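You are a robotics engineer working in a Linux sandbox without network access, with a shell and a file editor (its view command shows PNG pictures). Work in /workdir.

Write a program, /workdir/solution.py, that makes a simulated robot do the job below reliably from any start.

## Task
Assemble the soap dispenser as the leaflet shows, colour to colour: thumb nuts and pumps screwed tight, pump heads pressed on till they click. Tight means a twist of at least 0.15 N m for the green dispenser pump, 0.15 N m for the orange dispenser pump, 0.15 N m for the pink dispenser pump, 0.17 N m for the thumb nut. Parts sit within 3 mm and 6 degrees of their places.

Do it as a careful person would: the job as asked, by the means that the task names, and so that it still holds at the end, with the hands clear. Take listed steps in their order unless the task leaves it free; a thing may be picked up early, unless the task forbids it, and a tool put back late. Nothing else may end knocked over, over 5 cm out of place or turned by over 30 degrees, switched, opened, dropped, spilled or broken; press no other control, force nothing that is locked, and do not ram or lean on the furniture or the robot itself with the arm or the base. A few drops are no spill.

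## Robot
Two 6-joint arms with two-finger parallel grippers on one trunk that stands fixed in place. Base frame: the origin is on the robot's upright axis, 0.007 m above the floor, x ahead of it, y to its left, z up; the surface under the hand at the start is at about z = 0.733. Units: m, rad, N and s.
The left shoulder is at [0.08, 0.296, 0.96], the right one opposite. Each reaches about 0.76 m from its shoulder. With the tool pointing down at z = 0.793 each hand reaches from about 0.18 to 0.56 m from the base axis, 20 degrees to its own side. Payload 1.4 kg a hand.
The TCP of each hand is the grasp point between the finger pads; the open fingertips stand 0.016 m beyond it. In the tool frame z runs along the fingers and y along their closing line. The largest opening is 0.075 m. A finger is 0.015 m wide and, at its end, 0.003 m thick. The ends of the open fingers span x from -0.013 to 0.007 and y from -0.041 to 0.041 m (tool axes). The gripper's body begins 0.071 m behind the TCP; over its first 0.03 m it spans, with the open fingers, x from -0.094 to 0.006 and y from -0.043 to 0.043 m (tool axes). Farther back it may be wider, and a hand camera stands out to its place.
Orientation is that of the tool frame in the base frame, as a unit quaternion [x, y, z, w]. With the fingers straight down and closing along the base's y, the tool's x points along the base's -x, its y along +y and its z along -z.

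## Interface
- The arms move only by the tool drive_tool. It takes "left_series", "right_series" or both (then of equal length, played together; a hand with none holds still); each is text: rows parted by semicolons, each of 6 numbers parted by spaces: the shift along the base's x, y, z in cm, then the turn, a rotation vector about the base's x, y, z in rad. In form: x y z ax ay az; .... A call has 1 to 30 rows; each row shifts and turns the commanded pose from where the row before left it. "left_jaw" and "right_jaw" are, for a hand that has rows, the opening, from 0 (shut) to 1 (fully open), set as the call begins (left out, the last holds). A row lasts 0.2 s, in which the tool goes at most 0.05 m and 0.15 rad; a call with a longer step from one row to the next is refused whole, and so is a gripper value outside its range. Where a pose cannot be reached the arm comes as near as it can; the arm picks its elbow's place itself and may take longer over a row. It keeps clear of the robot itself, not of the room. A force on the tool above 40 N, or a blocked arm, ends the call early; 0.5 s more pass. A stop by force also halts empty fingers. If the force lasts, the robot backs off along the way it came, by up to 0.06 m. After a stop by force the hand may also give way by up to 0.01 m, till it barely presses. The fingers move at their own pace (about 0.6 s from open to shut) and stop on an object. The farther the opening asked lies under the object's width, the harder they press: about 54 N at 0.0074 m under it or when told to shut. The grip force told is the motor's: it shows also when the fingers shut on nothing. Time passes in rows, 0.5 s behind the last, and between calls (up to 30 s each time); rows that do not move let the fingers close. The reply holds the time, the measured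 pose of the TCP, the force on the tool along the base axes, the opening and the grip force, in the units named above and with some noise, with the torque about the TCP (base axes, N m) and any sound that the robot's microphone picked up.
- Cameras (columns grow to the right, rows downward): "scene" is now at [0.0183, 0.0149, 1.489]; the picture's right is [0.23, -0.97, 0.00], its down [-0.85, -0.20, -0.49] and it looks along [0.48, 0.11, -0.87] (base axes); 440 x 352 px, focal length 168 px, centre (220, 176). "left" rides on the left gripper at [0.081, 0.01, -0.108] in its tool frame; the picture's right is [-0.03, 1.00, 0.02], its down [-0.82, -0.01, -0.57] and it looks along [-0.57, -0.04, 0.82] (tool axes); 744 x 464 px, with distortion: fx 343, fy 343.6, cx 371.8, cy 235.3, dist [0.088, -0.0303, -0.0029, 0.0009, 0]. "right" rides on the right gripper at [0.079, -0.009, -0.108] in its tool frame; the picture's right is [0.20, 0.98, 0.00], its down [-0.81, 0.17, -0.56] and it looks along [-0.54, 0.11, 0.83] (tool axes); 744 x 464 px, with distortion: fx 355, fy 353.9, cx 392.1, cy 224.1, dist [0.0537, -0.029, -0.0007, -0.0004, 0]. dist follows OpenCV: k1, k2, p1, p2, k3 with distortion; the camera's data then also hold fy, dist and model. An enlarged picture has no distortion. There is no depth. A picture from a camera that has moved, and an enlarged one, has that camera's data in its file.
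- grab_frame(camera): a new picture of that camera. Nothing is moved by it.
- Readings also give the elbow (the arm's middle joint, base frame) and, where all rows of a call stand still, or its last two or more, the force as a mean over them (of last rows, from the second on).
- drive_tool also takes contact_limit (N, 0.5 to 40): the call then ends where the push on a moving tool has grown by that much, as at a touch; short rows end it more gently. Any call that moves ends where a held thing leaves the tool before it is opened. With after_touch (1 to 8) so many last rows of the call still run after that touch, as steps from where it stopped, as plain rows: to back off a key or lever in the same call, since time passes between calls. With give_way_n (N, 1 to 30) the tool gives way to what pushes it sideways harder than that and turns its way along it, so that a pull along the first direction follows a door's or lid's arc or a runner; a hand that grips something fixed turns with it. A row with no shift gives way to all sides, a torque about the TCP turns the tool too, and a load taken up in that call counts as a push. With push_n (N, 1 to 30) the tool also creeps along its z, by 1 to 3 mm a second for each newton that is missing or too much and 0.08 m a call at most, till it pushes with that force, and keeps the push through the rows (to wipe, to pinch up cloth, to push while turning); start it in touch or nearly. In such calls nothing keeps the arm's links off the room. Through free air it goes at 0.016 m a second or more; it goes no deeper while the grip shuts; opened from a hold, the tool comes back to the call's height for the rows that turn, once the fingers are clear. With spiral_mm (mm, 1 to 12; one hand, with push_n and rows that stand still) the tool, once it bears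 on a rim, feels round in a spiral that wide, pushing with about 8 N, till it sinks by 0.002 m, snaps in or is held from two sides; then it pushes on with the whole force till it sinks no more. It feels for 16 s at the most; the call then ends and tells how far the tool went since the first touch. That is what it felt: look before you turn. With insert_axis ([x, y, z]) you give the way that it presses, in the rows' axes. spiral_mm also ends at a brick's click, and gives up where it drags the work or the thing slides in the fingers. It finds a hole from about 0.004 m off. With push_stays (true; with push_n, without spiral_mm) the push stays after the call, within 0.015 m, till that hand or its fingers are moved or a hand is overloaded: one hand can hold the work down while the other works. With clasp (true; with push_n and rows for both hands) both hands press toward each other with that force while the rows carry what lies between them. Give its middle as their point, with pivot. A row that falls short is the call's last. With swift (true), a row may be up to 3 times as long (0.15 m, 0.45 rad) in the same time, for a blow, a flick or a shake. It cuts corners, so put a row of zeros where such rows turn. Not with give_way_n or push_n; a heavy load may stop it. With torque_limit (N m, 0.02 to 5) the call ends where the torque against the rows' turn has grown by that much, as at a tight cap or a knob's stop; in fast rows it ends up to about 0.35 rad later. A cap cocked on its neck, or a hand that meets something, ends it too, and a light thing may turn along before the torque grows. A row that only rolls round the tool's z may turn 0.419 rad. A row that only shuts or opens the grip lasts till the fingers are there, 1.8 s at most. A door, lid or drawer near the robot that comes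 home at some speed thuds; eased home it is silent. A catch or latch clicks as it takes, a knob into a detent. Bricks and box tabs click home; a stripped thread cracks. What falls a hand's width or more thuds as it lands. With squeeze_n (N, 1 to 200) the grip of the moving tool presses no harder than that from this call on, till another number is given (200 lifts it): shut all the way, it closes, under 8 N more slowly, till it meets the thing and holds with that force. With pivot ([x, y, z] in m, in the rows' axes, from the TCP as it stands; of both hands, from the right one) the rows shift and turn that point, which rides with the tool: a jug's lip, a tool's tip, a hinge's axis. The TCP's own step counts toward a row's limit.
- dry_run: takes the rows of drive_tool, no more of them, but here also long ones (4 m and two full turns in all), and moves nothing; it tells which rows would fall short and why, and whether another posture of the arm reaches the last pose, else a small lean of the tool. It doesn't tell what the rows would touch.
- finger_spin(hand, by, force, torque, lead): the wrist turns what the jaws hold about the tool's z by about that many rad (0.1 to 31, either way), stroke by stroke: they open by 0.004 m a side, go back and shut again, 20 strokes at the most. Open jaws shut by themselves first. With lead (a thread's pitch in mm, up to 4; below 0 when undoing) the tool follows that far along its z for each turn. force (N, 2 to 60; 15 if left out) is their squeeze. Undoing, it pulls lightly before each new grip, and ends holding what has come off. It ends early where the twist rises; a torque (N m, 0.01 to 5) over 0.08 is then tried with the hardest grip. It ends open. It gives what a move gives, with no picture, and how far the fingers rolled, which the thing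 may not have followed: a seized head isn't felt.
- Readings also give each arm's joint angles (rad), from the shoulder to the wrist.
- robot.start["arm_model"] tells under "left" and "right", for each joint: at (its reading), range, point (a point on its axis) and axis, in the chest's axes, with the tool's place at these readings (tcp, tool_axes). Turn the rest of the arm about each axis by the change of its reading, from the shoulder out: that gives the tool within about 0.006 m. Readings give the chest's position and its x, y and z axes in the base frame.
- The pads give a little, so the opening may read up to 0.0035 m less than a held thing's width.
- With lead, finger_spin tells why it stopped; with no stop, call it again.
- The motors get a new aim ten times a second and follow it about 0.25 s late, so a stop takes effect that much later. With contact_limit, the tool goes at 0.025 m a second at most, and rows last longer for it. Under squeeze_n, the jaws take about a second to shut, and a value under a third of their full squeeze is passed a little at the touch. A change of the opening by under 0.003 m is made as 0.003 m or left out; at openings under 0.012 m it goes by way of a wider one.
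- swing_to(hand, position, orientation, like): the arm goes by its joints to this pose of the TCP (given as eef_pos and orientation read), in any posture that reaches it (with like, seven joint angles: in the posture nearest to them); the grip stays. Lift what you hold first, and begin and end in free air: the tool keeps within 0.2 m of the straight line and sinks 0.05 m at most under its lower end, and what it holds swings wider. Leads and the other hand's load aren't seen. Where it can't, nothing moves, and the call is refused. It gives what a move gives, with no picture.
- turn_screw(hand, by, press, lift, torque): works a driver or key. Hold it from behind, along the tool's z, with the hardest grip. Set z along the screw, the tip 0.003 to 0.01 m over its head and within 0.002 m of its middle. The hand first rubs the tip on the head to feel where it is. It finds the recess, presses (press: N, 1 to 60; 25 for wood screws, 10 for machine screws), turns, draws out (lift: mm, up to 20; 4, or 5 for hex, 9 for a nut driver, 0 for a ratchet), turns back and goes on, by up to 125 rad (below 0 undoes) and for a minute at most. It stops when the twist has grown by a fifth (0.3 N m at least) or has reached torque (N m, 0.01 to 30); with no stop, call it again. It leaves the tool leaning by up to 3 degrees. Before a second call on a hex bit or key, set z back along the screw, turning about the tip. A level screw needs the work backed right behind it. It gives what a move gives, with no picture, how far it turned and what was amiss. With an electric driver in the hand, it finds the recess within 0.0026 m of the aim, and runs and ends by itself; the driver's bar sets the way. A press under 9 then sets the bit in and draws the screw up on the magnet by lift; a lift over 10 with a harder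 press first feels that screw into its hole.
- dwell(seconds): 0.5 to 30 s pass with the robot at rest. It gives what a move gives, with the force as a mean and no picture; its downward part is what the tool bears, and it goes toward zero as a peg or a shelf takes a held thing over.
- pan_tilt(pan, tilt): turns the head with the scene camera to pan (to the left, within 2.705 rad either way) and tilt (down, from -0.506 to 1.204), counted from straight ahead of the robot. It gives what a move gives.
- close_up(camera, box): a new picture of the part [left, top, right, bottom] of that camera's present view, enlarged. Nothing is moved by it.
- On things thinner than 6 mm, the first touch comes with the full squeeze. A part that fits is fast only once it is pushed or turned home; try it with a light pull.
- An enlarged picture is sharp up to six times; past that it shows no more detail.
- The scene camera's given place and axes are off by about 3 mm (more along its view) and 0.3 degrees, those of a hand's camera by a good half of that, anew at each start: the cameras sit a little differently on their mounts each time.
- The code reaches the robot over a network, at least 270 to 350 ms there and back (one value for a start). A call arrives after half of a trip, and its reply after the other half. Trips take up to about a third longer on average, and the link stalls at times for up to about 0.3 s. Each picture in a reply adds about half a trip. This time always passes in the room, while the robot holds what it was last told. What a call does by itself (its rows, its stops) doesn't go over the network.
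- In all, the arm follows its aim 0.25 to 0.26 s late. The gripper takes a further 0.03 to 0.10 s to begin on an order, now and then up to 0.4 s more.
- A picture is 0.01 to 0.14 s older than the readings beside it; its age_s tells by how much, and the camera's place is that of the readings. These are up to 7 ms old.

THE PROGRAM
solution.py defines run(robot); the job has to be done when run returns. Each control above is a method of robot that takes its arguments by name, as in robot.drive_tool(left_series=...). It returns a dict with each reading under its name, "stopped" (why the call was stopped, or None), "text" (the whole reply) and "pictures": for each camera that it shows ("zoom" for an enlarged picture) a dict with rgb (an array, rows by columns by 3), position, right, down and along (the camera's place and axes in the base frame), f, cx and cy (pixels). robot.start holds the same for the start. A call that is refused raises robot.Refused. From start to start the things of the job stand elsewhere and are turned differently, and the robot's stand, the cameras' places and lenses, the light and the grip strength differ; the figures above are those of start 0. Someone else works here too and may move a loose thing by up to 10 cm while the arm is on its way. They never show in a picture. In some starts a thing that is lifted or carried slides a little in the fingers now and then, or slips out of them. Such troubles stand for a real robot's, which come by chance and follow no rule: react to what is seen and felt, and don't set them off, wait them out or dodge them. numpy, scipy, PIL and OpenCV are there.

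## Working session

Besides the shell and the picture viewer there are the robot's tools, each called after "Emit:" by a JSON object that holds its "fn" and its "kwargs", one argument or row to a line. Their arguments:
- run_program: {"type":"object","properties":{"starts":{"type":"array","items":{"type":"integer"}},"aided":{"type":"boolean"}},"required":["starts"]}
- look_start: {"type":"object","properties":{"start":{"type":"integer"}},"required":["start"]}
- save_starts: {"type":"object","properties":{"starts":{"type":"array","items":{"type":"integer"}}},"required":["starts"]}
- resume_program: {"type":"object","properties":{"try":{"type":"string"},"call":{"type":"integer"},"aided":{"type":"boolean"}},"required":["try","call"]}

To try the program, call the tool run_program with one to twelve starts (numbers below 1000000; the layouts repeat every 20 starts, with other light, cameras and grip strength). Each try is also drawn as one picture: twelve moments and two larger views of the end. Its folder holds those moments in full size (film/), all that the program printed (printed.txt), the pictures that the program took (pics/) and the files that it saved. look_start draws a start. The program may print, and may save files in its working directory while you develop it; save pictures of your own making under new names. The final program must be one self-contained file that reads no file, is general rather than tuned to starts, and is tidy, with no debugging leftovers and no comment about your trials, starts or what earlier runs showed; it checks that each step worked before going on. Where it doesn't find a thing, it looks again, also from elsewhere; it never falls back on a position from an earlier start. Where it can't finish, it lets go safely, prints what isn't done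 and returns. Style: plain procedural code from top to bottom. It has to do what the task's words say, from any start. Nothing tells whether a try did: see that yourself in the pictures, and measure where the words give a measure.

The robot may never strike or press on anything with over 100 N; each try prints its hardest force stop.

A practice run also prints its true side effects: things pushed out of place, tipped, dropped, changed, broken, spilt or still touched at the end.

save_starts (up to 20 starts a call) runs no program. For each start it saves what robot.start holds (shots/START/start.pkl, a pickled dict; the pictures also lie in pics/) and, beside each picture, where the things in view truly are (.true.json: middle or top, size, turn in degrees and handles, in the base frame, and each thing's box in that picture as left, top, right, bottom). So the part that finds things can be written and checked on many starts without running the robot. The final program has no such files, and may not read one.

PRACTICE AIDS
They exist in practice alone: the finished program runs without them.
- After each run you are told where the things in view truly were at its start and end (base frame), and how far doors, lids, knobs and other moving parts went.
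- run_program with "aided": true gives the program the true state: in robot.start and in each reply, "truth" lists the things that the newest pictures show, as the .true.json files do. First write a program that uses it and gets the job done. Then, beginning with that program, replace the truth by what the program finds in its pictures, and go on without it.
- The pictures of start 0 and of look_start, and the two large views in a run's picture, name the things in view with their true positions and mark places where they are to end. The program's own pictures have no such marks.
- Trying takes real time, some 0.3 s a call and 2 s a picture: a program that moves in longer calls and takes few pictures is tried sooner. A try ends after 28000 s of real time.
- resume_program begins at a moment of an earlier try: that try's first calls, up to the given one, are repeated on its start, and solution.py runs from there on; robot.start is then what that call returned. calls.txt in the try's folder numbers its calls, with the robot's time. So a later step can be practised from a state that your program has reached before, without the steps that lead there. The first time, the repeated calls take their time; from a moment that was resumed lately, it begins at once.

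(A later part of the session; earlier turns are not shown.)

```bash
cd /workdir && cat tools/dv.py tools/tone.py tools/reg.py tools/tones2.py exp/dev1.py
```

```text
from ld import *
import glob,time
from ortho import trueB
exec(''.join(open(f).read() for f in sorted(glob.glob('/workdir/src/*.py'))))
def undist(p):
    if 'dist' in p and p.get('dist') is not None and np.any(p['dist']):
        K=np.array([[p['f'],0,p['cx']-.5],[0,p['fy'],p['cy']-.5],[0,0,1]]);K2=K.copy();K2[1,1]=p['f']
        m=cv2.initUndistortRectifyMap(K,np.array(p['dist']),None,K2,p['rgb'].shape[1::-1],cv2.CV_32FC1)
        p=dict(p);p['rgb']=cv2.remap(p['rgb'],*m,cv2.INTER_CUBIC,borderMode=cv2.BORDER_REPLICATE)
    return p
def draw(view,bodies,wanted=None,s=2,crop=None):
    im=cv2.resize((255*(view['rgb']/255.)**.7).astype(np.uint8),None,fx=s,fy=s,interpolation=cv2.INTER_CUBIC)
    e=expected_edges(view,bodies,range(len(bodies)) if wanted is None else wanted,5)
    if len(e['owner']):
        uv=project(view,placed(e,bodies))[0]
        o,w=candidates(*profiles(view,e,uv,6));ok=(w/(1+o**2)**2).max(1)>.08
        for u,k in zip(uv,ok): cv2.circle(im,tuple(np.round(((u+.5)*s-.5)*16).astype(int).tolist()),10,(0,255,255) if k else (255,0,0),-1,cv2.LINE_AA,4)
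    if crop is not None:
        u=project(view,crop[0])[0]*s; im=cv2.getRectSubPix(im,(crop[1],crop[1]),(float(round(u[0]))+.5,float(round(u[1]))+.5))
    return im
exec(open('/workdir/exp/dev1.py').read())
class Fake:
    def __init__(s,n): s.start=start(n);s.start['truth']=layout(n%20)
def fake_world(n):
    WORLD.clear();WORLD.update(size=1.,parts=[],screens=[],order=tuple(COLOURS));GRASPS.clear();r=Fake(n);world_from_truth(r);wake(r);return r
def get(name): return [p for p in WORLD['parts'] if p['name']==name][0]
OUT={}
def kept(*a): return list(lazy(*a))
def lazy(run,pick=lambda w,n:True):
    with open(f'/workdir/runs/{run}/views.pkl','rb') as f:
        while True:
            try: w,V,W=pickle.load(f)
            except EOFError: return
            if not pick(w,W.get('n')): continue
            for v in V:
                if v['rgb'].ndim<3: v.update({k:cv2.imdecode(v[k],-1) for k in('rgb','hidden')})
                v['soft']=softened(v['rgb'])
                if 'fingers' not in v: v['fingers']=[];v['hidden']=v['hidden']*2
            WORLD['size']=W['size']
            for p in W['parts']: p.update(outline=OUT.get((p['kind'],W['size'])) if (p['kind'],W['size']) in OUT else OUT.setdefault((p['kind'],W['size']),new_part(p['kind'],p['paint'])['outline']),ruled_out=[])
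            if 'leaflet' in W: W['screens']=[dict(T=W['base'],shape=TRUNK),W['leaflet']]
            yield w,V,W
CL=np.array([[0,0,255],[150,110,60],[90,50,20],[40,80,70],[0,0,0],[120,120,120],[200,220,255],[255,255,255],[0,255,0],[255,128,0],[255,100,200]],np.uint8)
def classes(v):
    if 'looks' not in v: sort_pixels(v)
    im=CL[as_map(v,v['looks']).astype(int)];im[~v['shown']]=60;return im
def gam(im): return (255*(im/255.)**.7).astype(np.uint8)
def sv(f,im): cv2.imwrite(f,im[...,::-1])
import dv,sys,re,os
from dv import *
from multiprocessing import Pool
def tones(v):
    shown=v['hidden'][::2,::2]==0;uv=np.argwhere(shown)[:,::-1]*2
    B=bodies();d,who,paint,face=np.concatenate([cast(B+WORLD['screens'],v,s) for s in np.array_split(uv,12)],1)
    r,g,b=np.log(v['soft'][::2,::2][shown]+6).T;t=np.c_[r-g,g-b,(r+g)/2];wood=(paint==WOOD)&(face%4==2)
    w=np.median(np.r_[t[wood],np.tile([0.37,0.57,4.58],(400,1))],0)
    def core(m):
        M=np.zeros(shown.shape,np.uint8);M[shown]=m;return cv2.erode(M,np.ones((3,3)))[shown]>0
    out={'wood':w[None],'desk':(t-w)[core(paint==DESK)]}
    for i,p in enumerate(B[1:],1): out[p['name']]=(t-w)[core((who==i)&(paint==p['paint']))]
    return out
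def one(run):
    S=None;P={}
    for w,V,W in lazy(run,lambda w,n:w=='survey' and n<30): S=V[0];W0=W;break
    if S is None: return None
    f='/workdir/runs/%s/state_cal.pkl'%run
    if not os.path.exists(f): return None
    load_state(f)
    if run=='023_start402': [p for p in parts_of('pump') if p['paint']==GREEN][0]['T']=rack_seats()[int(np.argmax(RACK_HOLES))]
    return run,tones(S)
if __name__=='__main__':
    runs=[os.path.basename(os.path.dirname(f)) for f in sorted(glob.glob('/workdir/runs/%s/views.pkl'%sys.argv[1]))]
    R=[r for r in Pool(2).map(one,runs,1) if r];pickle.dump(R,open('/tmp/tones.pkl','wb'))
    K=['wood','desk','green pump','green head','green bottle']
    print(K)
    for run,o in R: print(run[9:],*[fm(np.median(o[k],0),2) if len(o.get(k,[])) else '-' for k in K])
# reg.py runglob [what regex]: recognition regression on kept first surveys and inspections
import dv,sys,re,os
from dv import *
from multiprocessing import Pool
dv.trace=lambda *a:None
def err(p):
    if p['T'] is None: return 999,''
    t=truth_of(p)
    if t=='no truth': return 0,''
    a,b=[np.array(re.search(r'\[(.*?)\]',s).group(1).split(),float) for s in (mine(p),t)]
    tilt=abs(float(mine(p).split()[-1])-float(t.split()[-1]))
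    return np.linalg.norm(a-b)+min(tilt,180-tilt if p['kind']=='bar' else 999)/8,mine(p)+' '+t
def one(run):
    out=[];n=0;first=True;k=0
    for w,V,W in lazy(run,lambda w,n:w.split()[0] not in('confirm','held','hunt') and (n or 0)<700 and re.search((sys.argv[2:] or ['.'])[0],w)):
        if not V or w=='survey' and not first or k>5: continue
        WORLD.update(W);ROB['truth']=W['truth'];k+=1
        WORLD['parts']=[dict(new_part(p['kind'],p['paint']),**{k:p[k] for k in('T','last','fitted')}) for p in W['parts']]
        P=WORLD['parts'] if w=='survey' else [min([p for p in WORLD['parts'] if p['name']==w and p['T'] is not None],key=lambda p:np.linalg.norm(project(V[0],middle_of(p))[0]-V[0]['c']))]
        first&=w!='survey'
        for p in P:
            recognise(V,p);e,s=err(p);n+=1
            if e>6: out.append('%s %s %s %s sure=%d %s'%(run[9:],W['n'],w[:6],p['name'],p['sure'],s))
    return n,out
if __name__=='__main__':
    runs=[os.path.basename(os.path.dirname(f)) for f in sorted(glob.glob('/workdir/runs/%s/views.pkl'%sys.argv[1]))]
    R=Pool(2).map(one,runs,1);print(sum(r[0] for r in R),'checked');print('\n'.join(l for r in R for l in r[1]))
from dv import *
from scipy.optimize import minimize
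from scipy.special import softmax
D=np.load('/tmp/tones.npz');X,Y=D['X'],D['Y'];S=[]
for run in glob.glob('/workdir/runs/01[67]_*'):
  for w,V,W in kept(run.split('/')[-1]):
    WORLD.update(W)
    for v in V:
      sort_pixels(v);r,g,b=np.log(v['soft'][::2,::2][v['shown']]+6).T;t=np.c_[r-g,g-b,(r+g)/2]
      t-=np.median(np.r_[t[v['paint']==WOOD],np.tile([.37,.57,4.58],(400,1))],0)
      P=on_level(v,v['pixels'],0);m=(P[:,0]<-.36)&(P[:,0]>-.56)&(abs(P[:,1]-.1)<.2)&(t[:,1]>0)&(t[:,0]>-.4)&(t[:,0]<.12+.1*t[:,1]-.1*t[:,2])
      m&=cv2.dilate(as_map(v,cast(bodies()[1:],v,v['pixels'])[1]>=0),np.ones((9,9)))[v['shown']]==0
      if m.sum()>800: S.append(np.random.permutation(t[m])[:500])
S=np.concatenate(S);print(len(S),np.percentile(S,[2,50,98],0))
X=np.r_[X,S];Y=np.r_[Y,np.zeros(len(S),int)];Z=np.where(Y<4,0,Y);w=np.where(Z==0,2.,1.)
T=np.array([(0,0,0,0),(0,.16,.05,-.9),(0,-.52,-.3,-.5),(0,-.2,.35,0),(0,0,1,-.5),(CHROME,-.28,-.36,.3),(BLACK,-.26,-.4,-1.3),(GREEN,-.9,.1,-.3),(GREEN,-.8,.1,-1.3),(ORANGE,.4,.5,.3),(ORANGE,.6,.3,-.8),(PINK,.2,-.54,.3),(PINK,.45,-.45,-.8)])
C=T[:,0];M=C==Z[::3,None];x=X[::3];ww=w[::3]
def f(p):
    P=p[:-3].reshape(-1,3);a=p[-3:];d=x[:,None]-P;s=softmax(-((d*a)**2).sum(2),1);pr=(s*M).sum(1)+.02
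    g=-(s*M-s*(pr-.02)[:,None])/pr[:,None]*ww[:,None]/len(x)
    return -(np.log(pr)*ww).mean()+.002*((P-T[:,1:])**2).sum(),np.r_[((g[...,None]*2*d*a*a).sum(0)+.004*(P-T[:,1:])).ravel(),-(g[...,None]*2*d*d*a).sum((0,1))]
p=minimize(f,np.r_[T[:,1:].ravel(),8,5,2],jac=True,method='L-BFGS-B',options=dict(maxiter=200)).x
P=np.round(p[:-3].reshape(-1,3),2);a=np.round(p[-3:]/p[-3],2);print(np.c_[C,P].tolist(),a)
R=C[(((X[:,None]-P)*a)**2).sum(2).argmin(1)]
for c in np.unique(Y): print(c,{int(k):round(float((R[Y==c]==k).mean()),3) for k in np.unique(R[Y==c]) if (R[Y==c]==k).mean()>.002})

import pickle, time
LOG=[];T0=time.time();TR=open('trace.txt','w') if __name__ not in('dv','__main__x') else None
STD=('stops so far','clock','left_','right_','chest','head pan','left joints allow','right joints allow')
def fm(a,n=1): return np.array2string(np.round(np.asarray(a,float),n),separator=' ',suppress_small=True,max_line_width=300).replace('  ',' ').replace('  ',' ')
def fg(d): return fm(d[:3]*1000)+fm(np.degrees(d[3:]))
def trace(what,*a):
    if TR is None and what not in ('plan','recognised'): return
    if what=='drive':
        h,r=a;A=ARM[h];LOG.append((h,A['aim'],A['q'],A['wrench'],r['clock']))
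        ROB['Mz']='Mz %.2f'%A['wrench'][5]
        x=[l for l in r['text'].split('\n') if not l.startswith(STD)]
        if not x: return
        s='SAID '+' | '.join(x)
    elif what=='locate': s='locate %s n=%d found=%.2f far=%.1f %s'%(a[0],a[1]['count'],a[1]['found'],a[1]['far'],fg(a[2]))
    elif what in('held','seen','below'): s='%s %s n=%d f=%.2f s=%.2f c=%.2f %s at %s %s'%(what,a[0]['name'],a[1]['count'],a[1]['found'],a[1]['score'],a[1].get('covered',0),fg(a[2]),mine(a[0]),truth_of(a[0]))
    elif what=='recognised':
        F=sorted(a[1],key=lambda f:-f[0]);F=F[:1]+[f for f in F[1:] if np.abs(f[2]-F[0][2])[:3,2].max()>.2 or np.linalg.norm((f[2]-F[0][2])[:3,3])>.004][:1]
        s='recognised %s (%d) '%(a[0]['name'],len(a[1]))+' | '.join('%.2f %.2f %s'%(f[0],f[1],mine(dict(a[0],T=f[2]))) for f in F)+(' '+truth_of(dict(a[0],T=F[0][2])) if F else '')
    elif what=='settle': s='settle %s %d %.2f'%(a[0],a[1],a[2]*1000)
    else: s=what+' '+' '.join(fm(x,2) if isinstance(x,(np.ndarray,float,np.floating)) else str(x) for x in a)
    if TR is None: return print(s)
    TR.write('%d %.0f/%.0f %s\n'%(ROB['n'],ROB['clock'],time.time()-T0,s));TR.flush()
ROB={'n':0,'clock':0,'truth':{}}
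class Spy:
    def __init__(s,r): s.r=r;s.start=r.start;s.Refused=r.Refused
    def __getattr__(s,k):
        def f(**kw):
            ROB['n']+=1;r=getattr(s.r,k)(**kw);ROB['clock']=r.get('clock',ROB['clock']);ROB['last']=r if 'left_grip_force' in r else ROB.get('last')
            if r.get('truth'):
                new=r['truth'];nn=[t for t in new if 'nut' in t['name']];on=[t for t in ROB['truth'] if 'nut' in t['name']]
                if len(nn)==1 and len(on)==2: on=[max(on,key=lambda t:np.linalg.norm(np.subtract(t['centre'],nn[0]['centre'])) if not any(a['held'] is not None and a['held']['kind']=='nut' for a in ARM.values()) else -t.get('stamp',0)*t.get('moving',0))]
                elif len(nn)==2: on=[]
                for t in nn: t['stamp']=ROB['n'];t['moving']=all(t['centre']!=u['centre'] for u in ROB['truth']) or any(t['centre']==u['centre'] and u.get('moving') for u in ROB['truth'])
                ROB['truth']=new+on+[t for t in ROB['truth'] if t['name'] not in [u['name'] for u in new] and 'nut' not in t['name']]
            return r
        return f
def mine(p):
    o=p['outline'];c=(o.min(0)+o.max(0))/2+(p['kind']=='nut')*kit([0,0,1.3]);T=p['T']
    return '%s yaw %.0f tilt %.1f'%(fm(apply(T,c)*1e3),np.degrees(np.arctan2(T[1,0],T[0,0])),np.degrees(np.arccos(np.clip(T[2,2],-1,1))))
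def truth_of(part):
    """true middle (world mm), yaw, tilt"""
    L=[t for t in ROB['truth'] if t['name'].split()[-1]==part['kind'] and (part['paint'] not in COLOURS or t['name'].startswith(COLOURS[part['paint']]))]
    if not L: return 'no truth'
    t=min(L,key=lambda t:np.linalg.norm(apply(WORLD['true'],t['centre'])-part['T'][:3,3]))
    return 'TRUE %s yaw %.0f tilt %d'%(fm(apply(WORLD['true'],t['centre'])*1000*WORLD['size']/WORLD.get('truesize',WORLD['size'])),np.degrees(wrap(np.radians(t['yaw'])+np.arctan2(WORLD['true'][1,0],WORLD['true'][0,0]))),t['tilt'])
def world_from_truth(robot):
    L=robot.start['truth'];tr={t['name']:t for t in L}
    b=tr['dispenser board'];hd=tr['dispenser holder']
    M=inv(pose(hd['centre'][:2]+[hd['foot_top_z'][0]],rot(UP*np.radians(b['yaw']))))
    WORLD.update(size=b['size'][0]/.578,base=M,true=M,eye=M@view_of(robot.start['pictures']['scene'])['T'])
    WORLD['board']=dict(T=np.eye(4),shape=board_shape((GREEN,ORANGE,PINK)),landmark=True)
    fit_leaflet(dict(view_of(robot.start['pictures']['scene']),T=WORLD['eye']))
    for t in L:
        kind=t['name'].split()[-1]
        if kind not in('bottle','bar','nut','pump','head'): continue
        T=pose(t['centre'][:2]+[t['foot_top_z'][0]+(kit(43.7) if kind=='pump' else 0)],rot(UP*np.radians(t['yaw'])))
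        if kind=='head': T=T@pose(kit([0,8.5,0]))
        paint={v:k for k,v in COLOURS.items()}.get(t['name'].split()[0],BLACK if kind=='bar' else CHROME)
        WORLD['parts'].append(dict(new_part(kind,paint),T=M@T))
def save_state(tag):
    pickle.dump((WORLD,ARM,CALIBRATION,ROB['n']),open('state_%s.pkl'%tag,'wb'));pickle.dump(LOG,open('log.pkl','wb'));trace('STATE',tag)
def load_state(f):
    W,A,C,n=pickle.load(open(f,'rb'))
    if len(C['x'])==61:
        i=np.r_[0:30,36:66,72];x=np.zeros(73);x[i]=C['x'];c=np.diag(np.r_[ARM_DOUBT,ARM_DOUBT,0]**2);c[np.ix_(i,i)]=C['cover'];C=dict(x=x,cover=c)
    WORLD.update(W);ARM.update(A);CALIBRATION.update(C);ROB['n']=n
def show(hand,part,P,tag):
    A=ARM[hand];R=WORLD['base'][:3,:3];F=R@A['wrench'][:3];M=R@A['wrench'][3:]+np.cross(tool(hand)[:3,3]-P[:3,3],F)
    trace(tag,fg(gap(P,part['T'])),'F',fm(F),fm(M,2),'dq',fm((A['aim']-A['q']-A['bias'])*1e3,0),'open %.1f'%(A['opening']*1e3),'grip',ROB['last'][hand+'_grip_force'])
def keep(what,*views):
    import copy
    with open('views.pkl','ab') as f: pickle.dump((what,[{k:cv2.imencode('.png' if k=='hidden' else '.jpg',v[k],[cv2.IMWRITE_JPEG_QUALITY,97,cv2.IMWRITE_JPEG_SAMPLING_FACTOR,0x111111]*(k=='rgb'))[1] if k in('rgb','hidden') else v[k] for k in('rgb','f','c','hidden','T','fingers')} for v in views],dict({k:v for k,v in WORLD.items() if k!='lens'},n=ROB['n'],truth=ROB['truth'],tools={h:tool(h) for h in HANDS},openings={h:ARM[h]['opening'] for h in HANDS},parts=[dict(p,outline=None) for p in WORLD['parts']])),f)
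def tie_truth(robot):
    tr={t['name']:t for t in robot.start.get('truth',[])}
    if tr:
        b=tr['dispenser board'];hd=tr['dispenser holder'];ROB['truth']=robot.start['truth']
        WORLD.update(true=inv(pose(hd['centre'][:2]+[hd['foot_top_z'][0]],rot(UP*np.radians(b['yaw'])))),truesize=b['size'][0]/.578)
```

```bash
cd /workdir && cat src/b_model.py; ls runs | tr '\n' ' '; du -sh runs; df -h . | tail -1
```

```text
# ---------------------------------------------------------------- the kit

ANY, WOOD, BROWN, DESK, BLACK, STEEL, CHROME, WHITE, GREEN, ORANGE, PINK = range(11)
COLOURS = {GREEN: "green", ORANGE: "orange", PINK: "pink"}
PAINT = np.array([[80, 70, 50], [112, 72, 32], [75, 42, 18], [50, 70, 55], [22, 19, 16], [105, 92, 72],
                  [95, 82, 65], [175, 158, 135], [38, 95, 45], [160, 66, 20], [160, 80, 80]], float)
BOX, ROD, HOLE, DOME = range(4)
POCKET_PITCH, POST_X, FLOOR_Z, SHOULDER_Z, STUD_Z, RACK_X, RACK_Z, DESK_Z = 66, 120, 3.5, 83.8, 101.5, 220, 53.8, -12.5
BAR_TOP, PUMP_Z, HEAD_Z = 91.7, 92.7, 115
RACK_HOLES = (-135, -55, 25)
CONTENTS = {"bottle": COLOURS, "bar": [BLACK], "pump": COLOURS, "head": COLOURS, "nut": [CHROME, CHROME]}
# Heights (mm) over its seat at which a part meets the rim of its counterpart, and at which it comes to rest on it.
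DROPS = {"bottle": (20, 0), "bar": (18, 0), "nut": (10, 5.8), "pump": (10.5, 7.1), "head": (12.3, 9.8)}

# The world frame stands on the board under the holder's middle: x along the holder, y to the leaflet.
WORLD = {"size": 1.0, "parts": [], "screens": []}
WORK_AREA = np.array([[-0.43, -0.24], [0.38, 0.19]])


def box(paint, x, y, z, rounding=0.0):
    ends = np.array([x, y, z], float)
    return [BOX, paint, *ends.mean(1), *np.abs(ends[:, 1] - ends[:, 0]) / 2, rounding]


def rod(paint, x, y, z, radius, rounding=0.0, kind=ROD):
    return [kind, paint, x, y, (z[0] + z[1]) / 2, radius, radius, (z[1] - z[0]) / 2, rounding]


def span(middle, half):
    return middle - half, middle + half


def kit(millimetres):
    """Metres at this kit's size for millimetres of the drawing."""
    return np.asarray(millimetres, float) * WORLD["size"] / 1000


def solids(rows):
    rows = np.array(rows, float)
    return np.c_[rows[:, :2], kit(rows[:, 2:])]


def part_shape(kind, paint):
    """A part's solids; z runs up from its seat and its front faces -y."""
    if kind == "bottle":
        return solids([box(paint, span(0, 23), span(0, 19), (0, 79.8), 4.1), rod(paint, 0, 0, (79.8, 99.7), 10.05, 0.7),
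                       box(WHITE, span(0, 17.1), (-19.3, -19), (27.7, 61.4)),
                       box(WHITE, span(0, 17.1), (19, 19.3), (27.7, 61.4)), rod(paint, 0, 0, (5, 99.7), 6.8, kind=HOLE)])
    if kind == "bar":
        return solids([box(BLACK, span(0, 135), span(0, 17), (0, 7.9))]
                      + [rod(BLACK, i * POCKET_PITCH, 0, (0, 7.9), 11.6, kind=HOLE) for i in (-1, 0, 1)]
                      + [rod(BLACK, x, 0, (0, 7.9), 4, kind=HOLE) for x in (-POST_X, POST_X)])
    if kind == "nut":
        return solids([rod(CHROME, 0, 0, (0, 13.6), 11.9, 0.9), rod(BLACK, 0, 0, (0, 11), 3.6, kind=HOLE),
                       rod(CHROME, 0, 0, (13.6, 14.9), 9.3, kind=DOME), rod(CHROME, 0, 0, (14.9, 16.2), 7, kind=DOME)])
    if kind == "pump":
        return solids([rod(paint, 0, 0, (0, 15.1), 15, 0.7), rod(WHITE, 0, 0, (-43.7, 0), 2.6),
                       rod(WHITE, 0, 0, (15.1, 22.3), 6.5), rod(WHITE, 0, 0, (22.3, 33.8), 4, 0.5)])
    return solids([rod(paint, 0, 0, (0, 18.8), 11), rod(paint, 0, 0, (20.6, 21), 9),
                   box(paint, span(0, 4), (-28, -6), (12.9, 19.7), 1.8), rod(paint, 0, 0, (0, 12), 5.2, kind=HOLE)])


def new_part(kind, paint):
    shape = part_shape(kind, paint)
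    solid = shape[shape[:, 0] != HOLE]
    outline = np.concatenate([contour(solid, np.full(3, side), 0.002)[0] for side in (1.0, -1.0)])
    return {"kind": kind, "paint": paint, "name": (COLOURS.get(paint, "") + " " + kind).strip(), "shape": shape,
            "outline": outline, "middle": shape[0, 2:5], "radius": np.linalg.norm(outline - shape[0, 2:5], axis=1).max(),
            "T": None, "last": None, "ruled_out": [], "turned": 0,
            "sure": False, "landmark": False, "fitted": False, "clicked": False, "done": False}


def middle_of(part):
    return apply(part["T"], part["middle"])


def resting_poses(part):
    """The ways in which a part can lie on a level top with its middle over the origin, the upright one first."""
    side, flipped = rot([np.pi / 2, 0, 0]), rot([np.pi, 0, 0])
    attitudes = {"bottle": [np.eye(3), side, side @ rot(UP * np.pi / 2)], "bar": [np.eye(3), side],
                 "nut": [np.eye(3), side, flipped], "pump": [side],
                 "head": [np.eye(3), side @ rot(UP * 1.3), side @ rot(UP * -1.3), flipped]}[part["kind"]]
    return [pose(-np.r_[(R @ part["middle"])[:2], (part["outline"] @ R[2]).min()], R) for R in attitudes]


def board_shape(order):
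    """The desk, the board and all that is fixed to it; order gives the pockets' colours from the left."""
    rows = [box(WOOD, span(0, 288.8), (-203.9, 93.9), (DESK_Z, 0)), box(DESK, (-560, 420), (-232, 220), (-30, DESK_Z)),
            box(STEEL, span(0, 134.6), span(0, 28), (0, FLOOR_Z)), box(BROWN, (200, 240), (-169.7, 60), (45.8, RACK_Z)),
            box(BROWN, (200, 240), (-169.7, -162.1), (0, 45.8)), box(BROWN, (200, 240), (52.4, 60), (0, 45.8))]
    for s in (-1, 1):
        rows += [rod(CHROME, s * POST_X, 0, (FLOOR_Z, SHOULDER_Z), 6), rod(CHROME, s * POST_X, 0, (SHOULDER_Z, STUD_Z), 2.8),
                 box(BROWN, span(0, 99.7), (s * 28, s * 40.4), (0, FLOOR_Z)),
                 box(BROWN, (s * 134.6, s * 147.3), span(0, 19.9), (0, FLOOR_Z)),
                 box(BROWN, span(s * 97, 2.6), (-116.6, -73.1), (0, 11.7))]
        rows += [rod(STEEL, s * x, y, (FLOOR_Z, 3.8), 2.9) for x, y in ((72, 34.5), (72, -34.5), (141.7, 0))]
    for i, colour in zip((-1, 0, 1), order):
        x = i * POCKET_PITCH
        rows += [box(colour, span(x, 19), span(0, 15), (FLOOR_Z, 3.7)), box(colour, span(x, 21.1), (-22.9, -22.6), (7.3, 20)),
                 rod(BROWN, 60 * i - 60, -159.8, (0, 6.9), 3.1)]
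        for s in (-1, 1):
            rows += [box(BLACK, span(x, 26.6), (s * 22.6, s * 20), (FLOOR_Z, 23.4)),
                     box(BLACK, (x + s * 26.6, x + s * 24), span(0, 22.6), (FLOOR_Z, 23.4))]
    return solids(rows)


def bodies():
    return [WORLD["board"]] + [p for p in WORLD["parts"] if p["T"] is not None]


def index_of(part):
    return next(i for i, b in enumerate(bodies()) if b is part)


def parts_of(kind):
    return [p for p in WORLD["parts"] if p["kind"] == kind]


def rack_seats():
    return [pose(kit([RACK_X, y, RACK_Z])) for y in RACK_HOLES]


def seats_of(part):
    """The free places in which a part may end."""
    if part["paint"] in COLOURS:
        across = [(WORLD["order"].index(part["paint"]) - 1) * POCKET_PITCH]
    else:
        across = [-POST_X, POST_X] if part["kind"] == "nut" else [0]
    height = {"bottle": FLOOR_Z, "bar": SHOULDER_Z, "nut": BAR_TOP, "pump": PUMP_Z, "head": HEAD_Z}[part["kind"]]
    taken = [p["T"][0, 3] for p in parts_of(part["kind"]) if p["fitted"] and p is not part]
    return [pose(kit([x, 0, height])) for x in across if all(abs(kit(x) - t) > 0.02 for t in taken)]
002_start0 003_start0 005_start0 006_start0 006_start14 006_start18 006_start2 007_start18 007_start2 008_start0 009_start0 010_start0 011_start0 011_start11 012_start0 013_start11 014_start0 014_start11 014_start16 015_start0 016_start25 017_start21 017_start22 017_start24 017_start26 017_start28 017_start30 017_start34 017_start35 017_start37 017_start38 017_start39 018_start0 018_start11 018_start12 019_start101 019_start102 019_start105 019_start109 019_start111 019_start112 019_start114 019_start118 020_start103 020_start107 020_start112 020_start116 021_start203 021_start204 021_start206 021_start208 021_start209 021_start210 021_start215 021_start217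 022_start303 022_start304 022_start306 022_start308 022_start309 022_start310 022_start315 022_start317 023_start401 023_start402 023_start405 023_start406 023_start409 023_start414 023_start418 023_start419 16G	runs
/dev/vda        252G   19G   64G  23% /
```

```bash
cd /workdir && cat src/g_hand.py
```

```text
# ---------------------------------------------------------------- handling parts

def hand_views(robot, hand, part):
    """A whole picture, which also tells where the hand is, and the closest ones of a part that both hands can take."""
    whole, close = locate_hand(robot, hand, part), []
    for h, margin, most in [(hand, 100, 3.5)] + [(other_hand(hand), 45, 6)] * (ARM[other_hand(hand)]["watched"] is part):
        uv = project(dict(ARM[h]["lens"], T=true_camera(h, CALIBRATION["x"])), apply(part["T"], part["outline"]))[0]
        zoom = min(np.min(ARM[h]["frame"] / (np.ptp(uv, axis=0) + margin)), most)
        middle = apply(part["T"], (part["outline"].min(0) + part["outline"].max(0)) / 2)
        close.append(whole if zoom < 1.5 and h == hand else hand_picture(robot, h, middle, max(zoom, 1)))
    return whole, close


def confirm(robot, hand, part, root):
    """Refine the pose of a part in front of the hand; it is an error if the part's place shows and is empty."""
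    before, (whole, close) = part["T"], hand_views(robot, hand, part)
    fit = align(close, bodies(), [index_of(part)], [part], middle_of(part), root)
    weigh_pixels(whole, part)
    covered = coverage(whole, part)
    trace("seen", part, dict(fit, covered=covered), gap(before, part["T"]))
    keep("confirm " + part["name"], *([whole] + close)[-2:])
    if fit["count"] < 25:
        part["T"] = before
    elif fit["found"] + 0.3 * min(covered, 0.6) < (0.33 if part["paint"] == CHROME else 0.45) or fit["far"] > 5:
        part.update(T=before, sure=False, landmark=False, fitted=False)
        raise RuntimeError("it isn't where it was expected")
    part["last"] = part["T"]


def check_in_hand(robot, hand):
    """Measure how the held part lies between the pads, where it may have slid or swung."""
    part = ARM[hand]["held"]
    whole, close = hand_views(robot, hand, part)
    before, sight, fits = part["T"], np.r_[unit(middle_of(part) - whole["T"][:3, 3]), 0, 0, 0], []
    for shift, turn, depth, handicap in ((0.001, 2.5, 0.002 * (len(close) - 1), 0), (0.005, 4 * len(close), 0.005, 0.03)):
        part["T"] = before
        root = np.kron(np.eye(2), tool(hand)[:3, :3]) @ spread([shift, 0.0005, shift], [0.7, turn, 0.7])
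        root = np.c_[root - np.outer(sight, sight @ root), depth * sight,
                     np.r_[0, 0, 0, before[:3, 2] * np.radians(turn) * (part["kind"] != "bar")]]
        fit = align(close, bodies(), [index_of(part)], [part], tool(hand)[:3, 3], without_spin(part, root))
        fits.append((fit["score"] - handicap, fit["found"], part["T"]))
        trace("held", part, fit, gap(part["in_hand"], inv(tool(hand)) @ part["T"]))
    _, found, part["T"] = max(fits, key=lambda fit: fit[0])
    keep("held " + part["name"], *([whole] + close)[-2:])
    require(found > 0.25, "it can't be made out in the hand")
    part["in_hand"] = inv(tool(hand)) @ part["T"]
    return close


def go_to(robot, hand, T):
    q, room = solve(hand, T)
    require(room > -0.06 and travel(robot, hand, q), "there is no way for the %s hand" % hand)


def grip(robot, hand, part, width, force=200):
    set_jaw(robot, hand, 0, squeeze_n=force)
    trace("grip", ARM[hand]["opening"] * 1000, width * 1000)
    if ARM[hand]["opening"] < width / 3:
        part.update(fitted=False, sure=False, ruled_out=[middle_of(part)], T=None)
    require(-0.0045 < ARM[hand]["opening"] - width < 0.0025, "the fingers didn't close on it as they should")


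def between_pads(H, G):
    """A part's pose H in the tool frame after the closing pads have centred it and set it straight."""
    H = shifted(H, [0, -apply(H, G[:3, 3])[1], 0])
    return pose(R=rot(np.cross(H[:3, 2], unit(H[:3, 2] * [1, 0, 1])))) @ H


def jaw_for(hand, T, width, part):
    """An opening round a part that leaves the fingers some room on their outer sides too."""
    rooms = np.array([JAW_ROOM, 0.012, 0.009, 0.006])
    gaps = [leeway(hand, T[None], width + room, obstacles(part))[0] for room in rooms]
    return width + rooms[np.argmax(np.minimum(gaps, rooms / 2 - 0.004) + rooms / 8)]


def way_out(hand, T, opening):
    """A near and a farther pose by which the open hand leaves a grasp or comes to it."""
    near = stepped_clear(hand, T, -0.022 * T[:3, 2], opening)
    return near, stepped_clear(hand, near, 0.02 * UP - 0.01 * T[:3, 2], opening)


def come_near(robot, hand, part, T, width):
    """Bring the open hand to hover before a grasp; returns the opening with which to go on."""
    require(park(robot, other_hand(hand)), "the other arm can't make way")
    opening = jaw_for(hand, T, width, part)
    far = way_out(hand, T, opening)[1]
    set_jaw(robot, hand, opening + 0.014 * (leeway(hand, far[None], opening + 0.014, obstacles())[0] > 0.003))
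    go_to(robot, hand, far)
    return opening


def pick_up(robot, hand, part, G, width):
    opening = come_near(robot, hand, part, part["T"] @ G, width)
    confirm(robot, hand, part, resting_doubt(part, 0.002, 2.4))
    slide(robot, hand, way_out(hand, part["T"] @ G, opening)[0], 0.005, opening)
    confirm(robot, hand, part, resting_doubt(part, 0.001, 1.2))
    slide(robot, hand, part["T"] @ G, 0.005)
    part.update(sure=False, landmark=False, fitted=False, origin=part["T"], grasp=G)
    require(settle(robot, hand, part["T"] @ G, 0.0012, upright=1) < 0.0035, "the hand doesn't get round it")
    grip(robot, hand, part, width)
    part["in_hand"] = between_pads(inv(tool(hand)) @ part["T"], G)
    ARM[hand]["held"] = part
    under_deck = DECK_EDGE + 0.008 - apply(inv(WORLD["base"]) @ part["T"], part["outline"])[:, 0].min()
    if under_deck > 0:
        slide(robot, hand, shifted(tool(hand), 0.005 * UP + under_deck * WORLD["base"][:3, 0]), 0.005)
    lift, guided = UP * lift_from(part, part["T"]), part["T"][2, 3] > 0.04
    slide(robot, hand, shifted(tool(hand), lift) if guided else stepped_clear(hand, tool(hand), lift, width))
    check_in_hand(robot, hand)


def sweep(robot, part, T, step, hand, opening):
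    """Set a fingertip down beside a part and push the part along."""
    require(park(robot, other_hand(hand)), "the other arm can't make way")
    set_jaw(robot, hand, opening)
    above = shifted(T, 0.016 * UP)
    go_to(robot, hand, stepped_clear(hand, above, 0.03 * UP, opening))
    for goal in (above, T):
        locate_hand(robot, hand, part)
        slide(robot, hand, goal, 0.005)
        require(settle(robot, hand, goal, 0.0012, upright=1) < 0.005, "the finger doesn't get behind it")
    part.update(T=shifted(part["T"], 0.8 * step), sure=False, landmark=False)
    slide(robot, hand, shifted(T, step), 0.002)
    settle(robot, hand, shifted(T, step), 0.0025)
    slide(robot, hand, stepped_clear(hand, tool(hand), 0.045 * UP, opening))


def holding_at(hand, P):
    return P @ inv(ARM[hand]["held"]["in_hand"])


def carry_over(robot, hand, P, rise, watched=False):
    """Take the held part over the place P, if it can still be put there as it now lies in the hand."""
    arm = ARM[hand]
    go_to(robot, hand, holding_at(hand, shifted(P, rise * UP)))
    if watched:
        watch(robot, hand)
    check_in_hand(robot, hand)
    q, room = solve(hand, holding_at(hand, P))
    clear = distances(obstacles(arm["held"]), *arm_balls(hand, q[None], arm["opening"]))[0]
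    trace("over", room, clear * 1000)
    return room > -0.02 and clear > -0.002


def let_go(robot, hand, part):
    """Ease off, open the fingers and draw them back."""
    arm = ARM[hand]
    arm["held"] = None
    drive(robot, hand, [joints(hand) + arm["bias"]])
    if arm["jaw"] < 0.001:
        set_jaw(robot, hand, jaw_for(hand, tool(hand), arm["opening"], part) if part else arm["opening"] + JAW_ROOM)
    for T in way_out(hand, tool(hand), arm["jaw"]):
        slide(robot, hand, T)


def put_down(robot, hand, P, tilting=False):
    """Set the held part down at a resting pose, or tilted so that it drops into that pose."""
    part = ARM[hand]["held"]
    Q = set_down(part, P, inv(part["in_hand"])[None])[0] @ part["in_hand"] if tilting else P
    carry_over(robot, hand, Q, lift_from(part, P))
    for height in (lift_from(part, P) - 0.007, 0.005)[part["kind"] != "pump":]:
        above = shifted(Q, height * UP)
        slide(robot, hand, holding_at(hand, above), 0.005)
        settle(robot, hand, holding_at(hand, above), 0.0015, apply(above, [0, 0, part["outline"][:, 2].min()]))
    slide(robot, hand, holding_at(hand, shifted(Q, -0.002 * UP)), 0.003)
    show(hand, part, Q, "put")
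    part.update(T=P, last=P, sure=False)
    let_go(robot, hand, part)


def lay_aside(robot, hand):
    """Set the held part down on a free place that suits the way it is held, or else where it came from."""
    arm, part = ARM[hand], ARM[hand]["held"]
    slide(robot, hand, shifted(tool(hand), RISES[part["kind"]] * UP))
    for held in (inv(part["in_hand"]), part["grasp"]):
        place = plan_stopover(part, hand, held, arm["opening"])
        if place is not None:
            return put_down(robot, hand, place, rights_itself(part))
    return put_down(robot, hand, part["origin"])


def shake(robot, hand, T):
    """Circle a little round a pose, so that a chamfer can draw the held part in."""
    angles = np.linspace(0, 2.5 * np.pi, 8)
    circle = [shifted(T, r * np.array([np.cos(a), np.sin(a), 0])) for a, r in zip(angles, [0.002] * 7 + [0])]
    drive(robot, hand, led(hand, solve(hand, np.array(circle))[0]))


def peck(robot, hand, T):
    """Lift the tool a little, bring it down to a pose with each joint coming from its usual side, and bear on lightly."""
    here, q, above = solve(hand, np.array([shifted(tool(hand), (T[2, 3] + 0.004 - tool(hand)[2, 3]) * UP), T,
                                           shifted(T, 0.006 * UP)]))[0]
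    back = np.where(np.abs(above - q) * LEVERS > 0.0015, above - q, 0.0015 / LEVERS)
    aims = led(hand, [here] + [q + share * back for share in (1, 1, 0.6, 0.3, 0)])
    drive(robot, hand, aims + [aims[-1] + strain(hand, q, -force * UP) for force in (1.5, 3.5, 6, 6, 2.5)])


def push(robot, hand, aim, rows=3):
    """Ramp the aims up to, or down from, a strain against something that holds the hand."""
    return drive(robot, hand, np.linspace(ARM[hand]["aim"], aim + ARM[hand]["bias"], rows + 1)[1:], limit="force")


def swung(T, P, angle):
    """A pose carried round the upright axis of P."""
    return P @ spin(angle) @ inv(P) @ T


def swing(robot, hand, T, P, angle, force=0.0, step=0.25, **options):
    """Carry the tool from pose T round the axis of P, bearing down with a force."""
    turns = np.linspace(0, angle, int(abs(angle) / step) + 2)[1:]
    path, room = solve(hand, np.array([swung(T, P, a) for a in turns]))
    path = path[np.minimum.accumulate(room) > -0.03]
    aims = [aim + strain(hand, q, -force * UP) for aim, q in zip(led(hand, path), path)]
    return len(path) > 0 and drive(robot, hand, aims, limit="torque", swift=True, **options)
```

```bash
cd /workdir && cat src/h_job.py
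```

```text
# ---------------------------------------------------------------- fitting parts

STEPS = ("bottle", "bar", "nut", "pump", "head")
PITCHES = {"nut": 0.001, "pump": 0.003}
TIGHT = 0.17


def counterpart(part):
    below = {"pump": "bottle", "head": "pump"}.get(part["kind"])
    return next((p for p in parts_of(below) if p["paint"] == part["paint"]), None)


def centred(part, seat):
    """The seat moved over the part's counterpart, which has some play in its pocket."""
    below = counterpart(part)
    return seat if below is None else shifted(seat, (below["T"] - seat)[:3, 3] * [1, 1, 0])


def seat_under(part):
    """The seat on which the part rests upright, turned as the part is if its shape allows that; or None."""
    for seat in seats_of(part):
        off = (part["T"] - seat)[:3, 3]
        if np.hypot(*off[:2]) < 0.0035 and -0.003 < off[2] < kit(DROPS[part["kind"]][1] + 2.5) and part["T"][2, 2] > 0.99:
            return seat @ spin(np.pi * (part["T"][0, 0] < 0 and part["kind"] != "head"))
    return None


def confirm_seated(robot, hand, part, seat):
    """Look at a part that has been left on its seat and return its height over it."""
    confirm(robot, hand, part, without_spin(part, spread([0.0007, 0.0007, 0.002], [0.5, 0.5, 2])))
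    part["fitted"] = seat_under(part) is not None
    require(part["fitted"], "it doesn't sit on its seat")
    return part["T"][2, 3] - seat[2, 3]


def check_pair(robot, hand, seat):
    """Measure the held part and the counterpart under it; returns the seat as it then stands."""
    part = ARM[hand]["held"]
    views, below = check_in_hand(robot, hand), counterpart(part)
    if below is not None:
        before = below["T"]
        below["T"] = shifted(below["T"], (seat - below["T"])[:3, 3] * [0.5, 0.5, 0])
        fit = align(views, bodies(), [index_of(below)], [below], middle_of(below), spread(0.0007, 0)[:, :2])
        trace("below", below, fit, gap(before, below["T"]))
    return centred(part, seat)


def round_about(attempt, step):
    """Level offsets that cover a widening patch."""
    return step * np.sqrt(attempt) * np.array([np.cos(2.4 * attempt), np.sin(2.4 * attempt), 0])


def lower_into(robot, hand, seat, rim, points):
    """Lower the held part till its points have passed a rim that high over its seat, trying round about where it catches."""
    part = ARM[hand]["held"]
    for attempt in range(10):
        slide(robot, hand, holding_at(hand, shifted(centred(part, seat), (rim + 0.007) * UP)), 0.004)
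        P, aside = check_pair(robot, hand, seat), round_about(attempt, 0.0009)
        above, inside = (shifted(P, aside + (rim + height) * UP) for height in (0.005, -0.012))
        settle(robot, hand, holding_at(hand, above), points=apply(above, points), upright=0.2)
        for shaken in (False, True):
            if shaken:
                shake(robot, hand, holding_at(hand, shifted(inside, -0.003 * UP)))
            else:
                slide(robot, hand, holding_at(hand, inside), 0.003)
            show(hand, part, P, "lower %d" % attempt)
            off = apply(part["T"], points) - apply(P, points)
            if off[:, 2].max() < rim - 0.005 and np.linalg.norm(off[:, :2], axis=1).max() < 0.0045:
                return True
    return False


def engage(robot, hand, seat):
    """Peck with the held part till it drops over the rim of its counterpart, leading each peck by the earlier misses."""
    part, lead = ARM[hand]["held"], np.zeros(3)
    rim, rest = kit(DROPS[part["kind"]])
    slide(robot, hand, holding_at(hand, shifted(centred(part, seat), (rim + 0.005) * UP)), 0.004)
    P = check_pair(robot, hand, seat)
    for attempt in range(9):
        target = shifted(P, round_about(max(attempt - 1, 0), 0.0007) + rim * UP)
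        for _ in range(4):
            peck(robot, hand, holding_at(hand, shifted(target, lead)))
            off = gap(target, part["T"])[:3]
            show(hand, part, P, "peck %d %s" % (attempt, fm(lead[:2] * 1000)))
            if off[2] < (rest - rim) / 2:
                break
            lead = np.clip(lead - off * [0.5, 0.5, 0], -0.004, 0.004)
        P = check_pair(robot, hand, seat)
        off = gap(P, part["T"])
        trace("engaged?", fg(off))
        askew = part["kind"] == "head" and abs(off[5]) > 0.045 + 0.005 * attempt
        if part["clicked"] or off[2] < (rim + rest) / 2 and np.hypot(*off[:2]) < 0.0025 and not askew:
            return True
    return False


def press_home(robot, hand, seat, most):
    """Press the held head down harder and harder, unless it starts to slip aside; True once it has clicked."""
    part, q = ARM[hand]["held"], joints(hand)
    start = part["T"]
    for force in range(6, most + 1, 3):
        slipping = np.hypot(*gap(start, part["T"])[:2]) > 0.004
        if part["clicked"] or slipping or np.linalg.norm(ARM[hand]["wrench"][:3]) > 32:
            break
        if not push(robot, hand, q + strain(hand, q, -force * UP), 2):
            break
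        show(hand, part, seat, "press %d" % force)
    push(robot, hand, joints(hand), 5)
    if not part["clicked"]:
        check_in_hand(robot, hand)
    return part["clicked"] or seat_under(part) is not None and part["T"][2, 3] < seat[2, 3] + 0.003


def put_on_seat(robot, hand, seat):
    part = ARM[hand]["held"]
    kind, (rim, rest) = part["kind"], kit(DROPS[part["kind"]])
    require(carry_over(robot, hand, seat, RISES[kind], True), "it has slid too far in the fingers")
    if kind in ("bottle", "bar"):
        points = kit([[-POST_X, 0, 0], [POST_X, 0, 0]]) if kind == "bar" else np.zeros((1, 3))
        require(lower_into(robot, hand, seat, rim, points), "it doesn't go into its seat")
        for _ in range(3):
            slide(robot, hand, holding_at(hand, shifted(seat, -0.003 * UP)), 0.004)
            show(hand, part, seat, "down")
            if apply(part["T"], points)[:, 2].max() < seat[2, 3] + 0.002:
                break
            shake(robot, hand, holding_at(hand, shifted(seat, -0.003 * UP)))
    else:
        require(kind != "pump" or lower_into(robot, hand, seat, kit(52), kit([[0, 0, -43]])), "its tube misses the neck")
        require(engage(robot, hand, seat), "it doesn't go onto its seat")
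    if kind == "head":
        require(press_home(robot, hand, seat, 27) or engage(robot, hand, seat) and press_home(robot, hand, seat, 36),
                "it doesn't click")
        rest = 0
    part["T"] = part["last"] = shifted(centred(part, seat), rest * UP)
    part["turned"] = 0
    let_go(robot, hand, part)
    if not part["clicked"]:
        confirm_seated(robot, hand, part, seat)


def turn_by_strokes(robot, part, angle, whim):
    """Turn a part on its thread, clockwise for a negative angle. Returns its height, and whether it came up tight.

    Once a quick, light stroke meets resistance, two slow ones with the full grip have to be stopped at once as well."""
    seat = centred(part, seat_under(part))
    strokes = plan_strokes(part, seat, 0.012, whim)
    require(strokes is not None, "no hand can turn it")
    hand, G, width, sweep = strokes
    way, top = np.sign(angle), kit(DROPS[part["kind"]][1])
    G = spin(-sweep * (way > 0)) @ G
    opening = come_near(robot, hand, part, pose(part["T"][:3, 3]) @ G, width)
    height, axis = confirm_seated(robot, hand, part, seat), pose(seat[:3, 3])
    turned, stops, twist, short = 0, 0, 2 * TIGHT, min(sweep, 0.6)
    T = shifted(axis, np.clip(height, 0, top) * UP) @ G
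    slide(robot, hand, way_out(hand, T, opening)[0], jaw=opening)
    slide(robot, hand, T, 0.005)
    for _ in range(int(abs(angle) / sweep) + 14):
        require(settle(robot, hand, T, 0.0012 if stops else 0.0022, upright=1) < 0.005, "the hand doesn't get round it")
        grip(robot, hand, part, width, 200 if stops or way > 0 else 32)
        start = tool(hand)
        if stops:
            swing(robot, hand, start, axis, -short, step=0.04, torque_limit=twist)
        else:
            swing(robot, hand, start, axis, way * sweep, -2 * way, torque_limit=0.2 if way < 0 else 1.0)
        stopped, done = way < 0 and "torque" in ARM[hand]["stop"], (way * gap(start, tool(hand))[5] + 0.5) % (2 * np.pi) - 0.5
        twist = max(twist - 0.03 * (stops > 0 and done > 0.33), 1.4 * TIGHT)
        turned, stops = turned + done, stopped * (stops * (done < 0.33) + 1)
        part["turned"] -= way * done
        height = np.clip(height + way * PITCHES[part["kind"]] * done / (2 * np.pi), 0, top)
        trace("stroke", stops, np.degrees(done), np.degrees(turned), fg(gap(T, start)), fg(gap(swung(T, axis, way * done), tool(hand))), ROB.get("Mz"), truth_of(part))
        if stops == 3 or turned > abs(angle):
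            break
        here = swung(T, axis, way * done)
        T = shifted(axis, height * UP) @ spin(-min(sweep - short, 0.7) * (stops == 2)) @ G
        set_jaw(robot, hand, opening)
        back = (-way * gap(here, T)[5] + 1) % (2 * np.pi) - 1
        swing(robot, hand, swung(T, axis, way * back), axis, -way * back)
    part["T"] = shifted(seat, height * UP)
    let_go(robot, hand, part)
    return confirm_seated(robot, hand, part, seat), stops == 3


def screw_tight(robot, part, whim):
    thread = 2 * np.pi * kit(DROPS[part["kind"]][1]) / PITCHES[part["kind"]]
    height, tight = turn_by_strokes(robot, part, -1.2 * thread - 8, whim)
    if tight and height > 0.0028 and part["turned"] < 0.65 * thread:
        turn_by_strokes(robot, part, thread - 2 * np.pi * height / PITCHES[part["kind"]] + 5, whim)
        part["fitted"] = False
        raise RuntimeError("it jammed above its seat")
    require(tight, "it doesn't come up tight")


def move_on(robot, part, whim, direct=True):
    """Pick a part up and put it on its seat, or down on the way there for another grasp."""
    for _ in range(3):
        stroke = plan_sweep(part, whim)
        if stroke is None:
            break
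        sweep(robot, part, *stroke)
        require(locate(robot, part), "it isn't to be found")
    hand, G, width, place, is_seat = choose_move(part, whim, direct)
    trace("do", part["name"], hand, is_seat, "lean", np.degrees(np.arctan2(-G[2, 0], -G[2, 2])), mine(dict(part, T=place)))
    tilting = rights_itself(part)
    pick_up(robot, hand, part, G, width)
    if is_seat:
        put_on_seat(robot, hand, place)
    else:
        put_down(robot, hand, place, tilting)


def is_home(part):
    """Whether a part rests where it belongs; a head has to be down on its pump as well."""
    seat = seat_under(part)
    if seat is None or part["kind"] in PITCHES:
        return seat is not None
    off = gap(seat, part["T"])
    return off[2] < 0.003 and (abs(off[5]) < 0.09 or part["kind"] == "head")


def fit_part(robot, part, whim):
    for _ in range(7):
        if part["clicked"]:
            part.update(T=centred(part, seats_of(part)[0]), fitted=True)
        if not part["fitted"]:
            require(locate(robot, part), "it isn't to be found")
            part["fitted"] = is_home(part)
        if not part["fitted"]:
            move_on(robot, part, whim)
    part["fitted"] = part["fitted"] and is_home(part)
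    require(part["fitted"], "it hasn't reached its seat")
    if part["kind"] in PITCHES:
        screw_tight(robot, part, whim)
    seat = seat_under(part)
    part.update(T=pose([*part["T"][:2, 3], seat[2, 3]]) @ spin(rotvec(part["T"][:3, :3])[2]), done=True, landmark=True)


def fetch_early(robot, part, whim):
    """Bring a small part out to the front if the growing assembly would shut it in."""
    for looked in (False, True):
        if part["T"] is None or looked:
            require(locate(robot, part), "it isn't to be found")
        earlier = [dict(p, T=seat) for p in WORLD["parts"] if STEPS.index(p["kind"]) < STEPS.index(part["kind"])
                   for seat in seats_of(p)]
        loose = WORLD["parts"]
        now = taking_costs(part).min()
        WORLD["parts"] = earlier + [part]
        later = taking_costs(part).min()
        WORLD["parts"] = loose
        trace("early", part["name"], now, later)
        if later < now + 3:
            return
    move_on(robot, part, whim, direct=False)


# ---------------------------------------------------------------- the job

def stand_back(robot):
    """Lay aside what the hands hold, unless it is on its seat, and take the arms out of the way."""
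    for hand, arm in sorted(ARM.items(), key=lambda item: item[1]["held"] is not None):
        for attempt in range(3 * ("rest" in arm)):
            try:
                if arm["held"] is not None and not arm["held"]["clicked"] and seat_under(arm["held"]) is None and attempt < 2:
                    lay_aside(robot, hand)
                elif arm["jaw"] < 0.001 or clearance(hand, joints(hand)[None], obstacles())[0] < 0.012:
                    let_go(robot, hand, arm["held"])
                if park(robot, hand):
                    break
                slide(robot, hand, stepped_clear(hand, tool(hand), 0.03 * UP, arm["opening"]))
            except (RuntimeError, robot.Refused) as trouble:
                print("Standing back:", trouble)
                trace("TROUBLE standing back", trouble)


def work_through(robot, parts, action, patience):
    """Do an action to each of the parts, the hindmost first, and come back to those that give trouble."""
    troubles = {id(part): 0 for part in parts}
    while parts and min(troubles[id(p)] for p in parts) < patience:
        part = min(parts, key=lambda p: (troubles[id(p)] // 2, 1 if p["T"] is None else -p["T"][1, 3]))
        try:
            action(robot, part, 0.4 * max(troubles[id(part)] - 1, 0))
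            parts = [p for p in parts if p is not part]
            save_state(action.__name__[:3] + "_" + part["name"].replace(" ", "_") + str(len(parts)))
        except (RuntimeError, robot.Refused) as trouble:
            print("Trouble with the %s: %s" % (part["name"], trouble))
            trace("TROUBLE", part["name"], trouble)
            troubles[id(part)] += 1
            stand_back(robot)
            survey(robot)
    return not parts


def run(robot):
    robot = Spy(robot); tie_truth(robot)
    wake(robot)
    try:
        get_bearings(robot)
        for hand in reversed(HANDS):
            park(robot, other_hand(hand))
            require(calibrate(robot, hand), "the %s hand can't make out the board" % hand)
        save_state("cal")
        work_through(robot, parts_of("nut") + parts_of("head"), fetch_early, 3)
        for kind in STEPS:
            require(work_through(robot, parts_of(kind), fit_part, 9), "not every %s could be fitted" % kind)
    except (RuntimeError, robot.Refused) as trouble:
        print("Stopped:", trouble)
    stand_back(robot)
    undone = [p["name"] for p in WORLD["parts"] if not p["done"]] if WORLD["parts"] else ["everything"]
    print("Not done: " + ", ".join(undone) if undone else "The dispenser is assembled.")
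    save_state("end"); keep("final", overview(robot))
```

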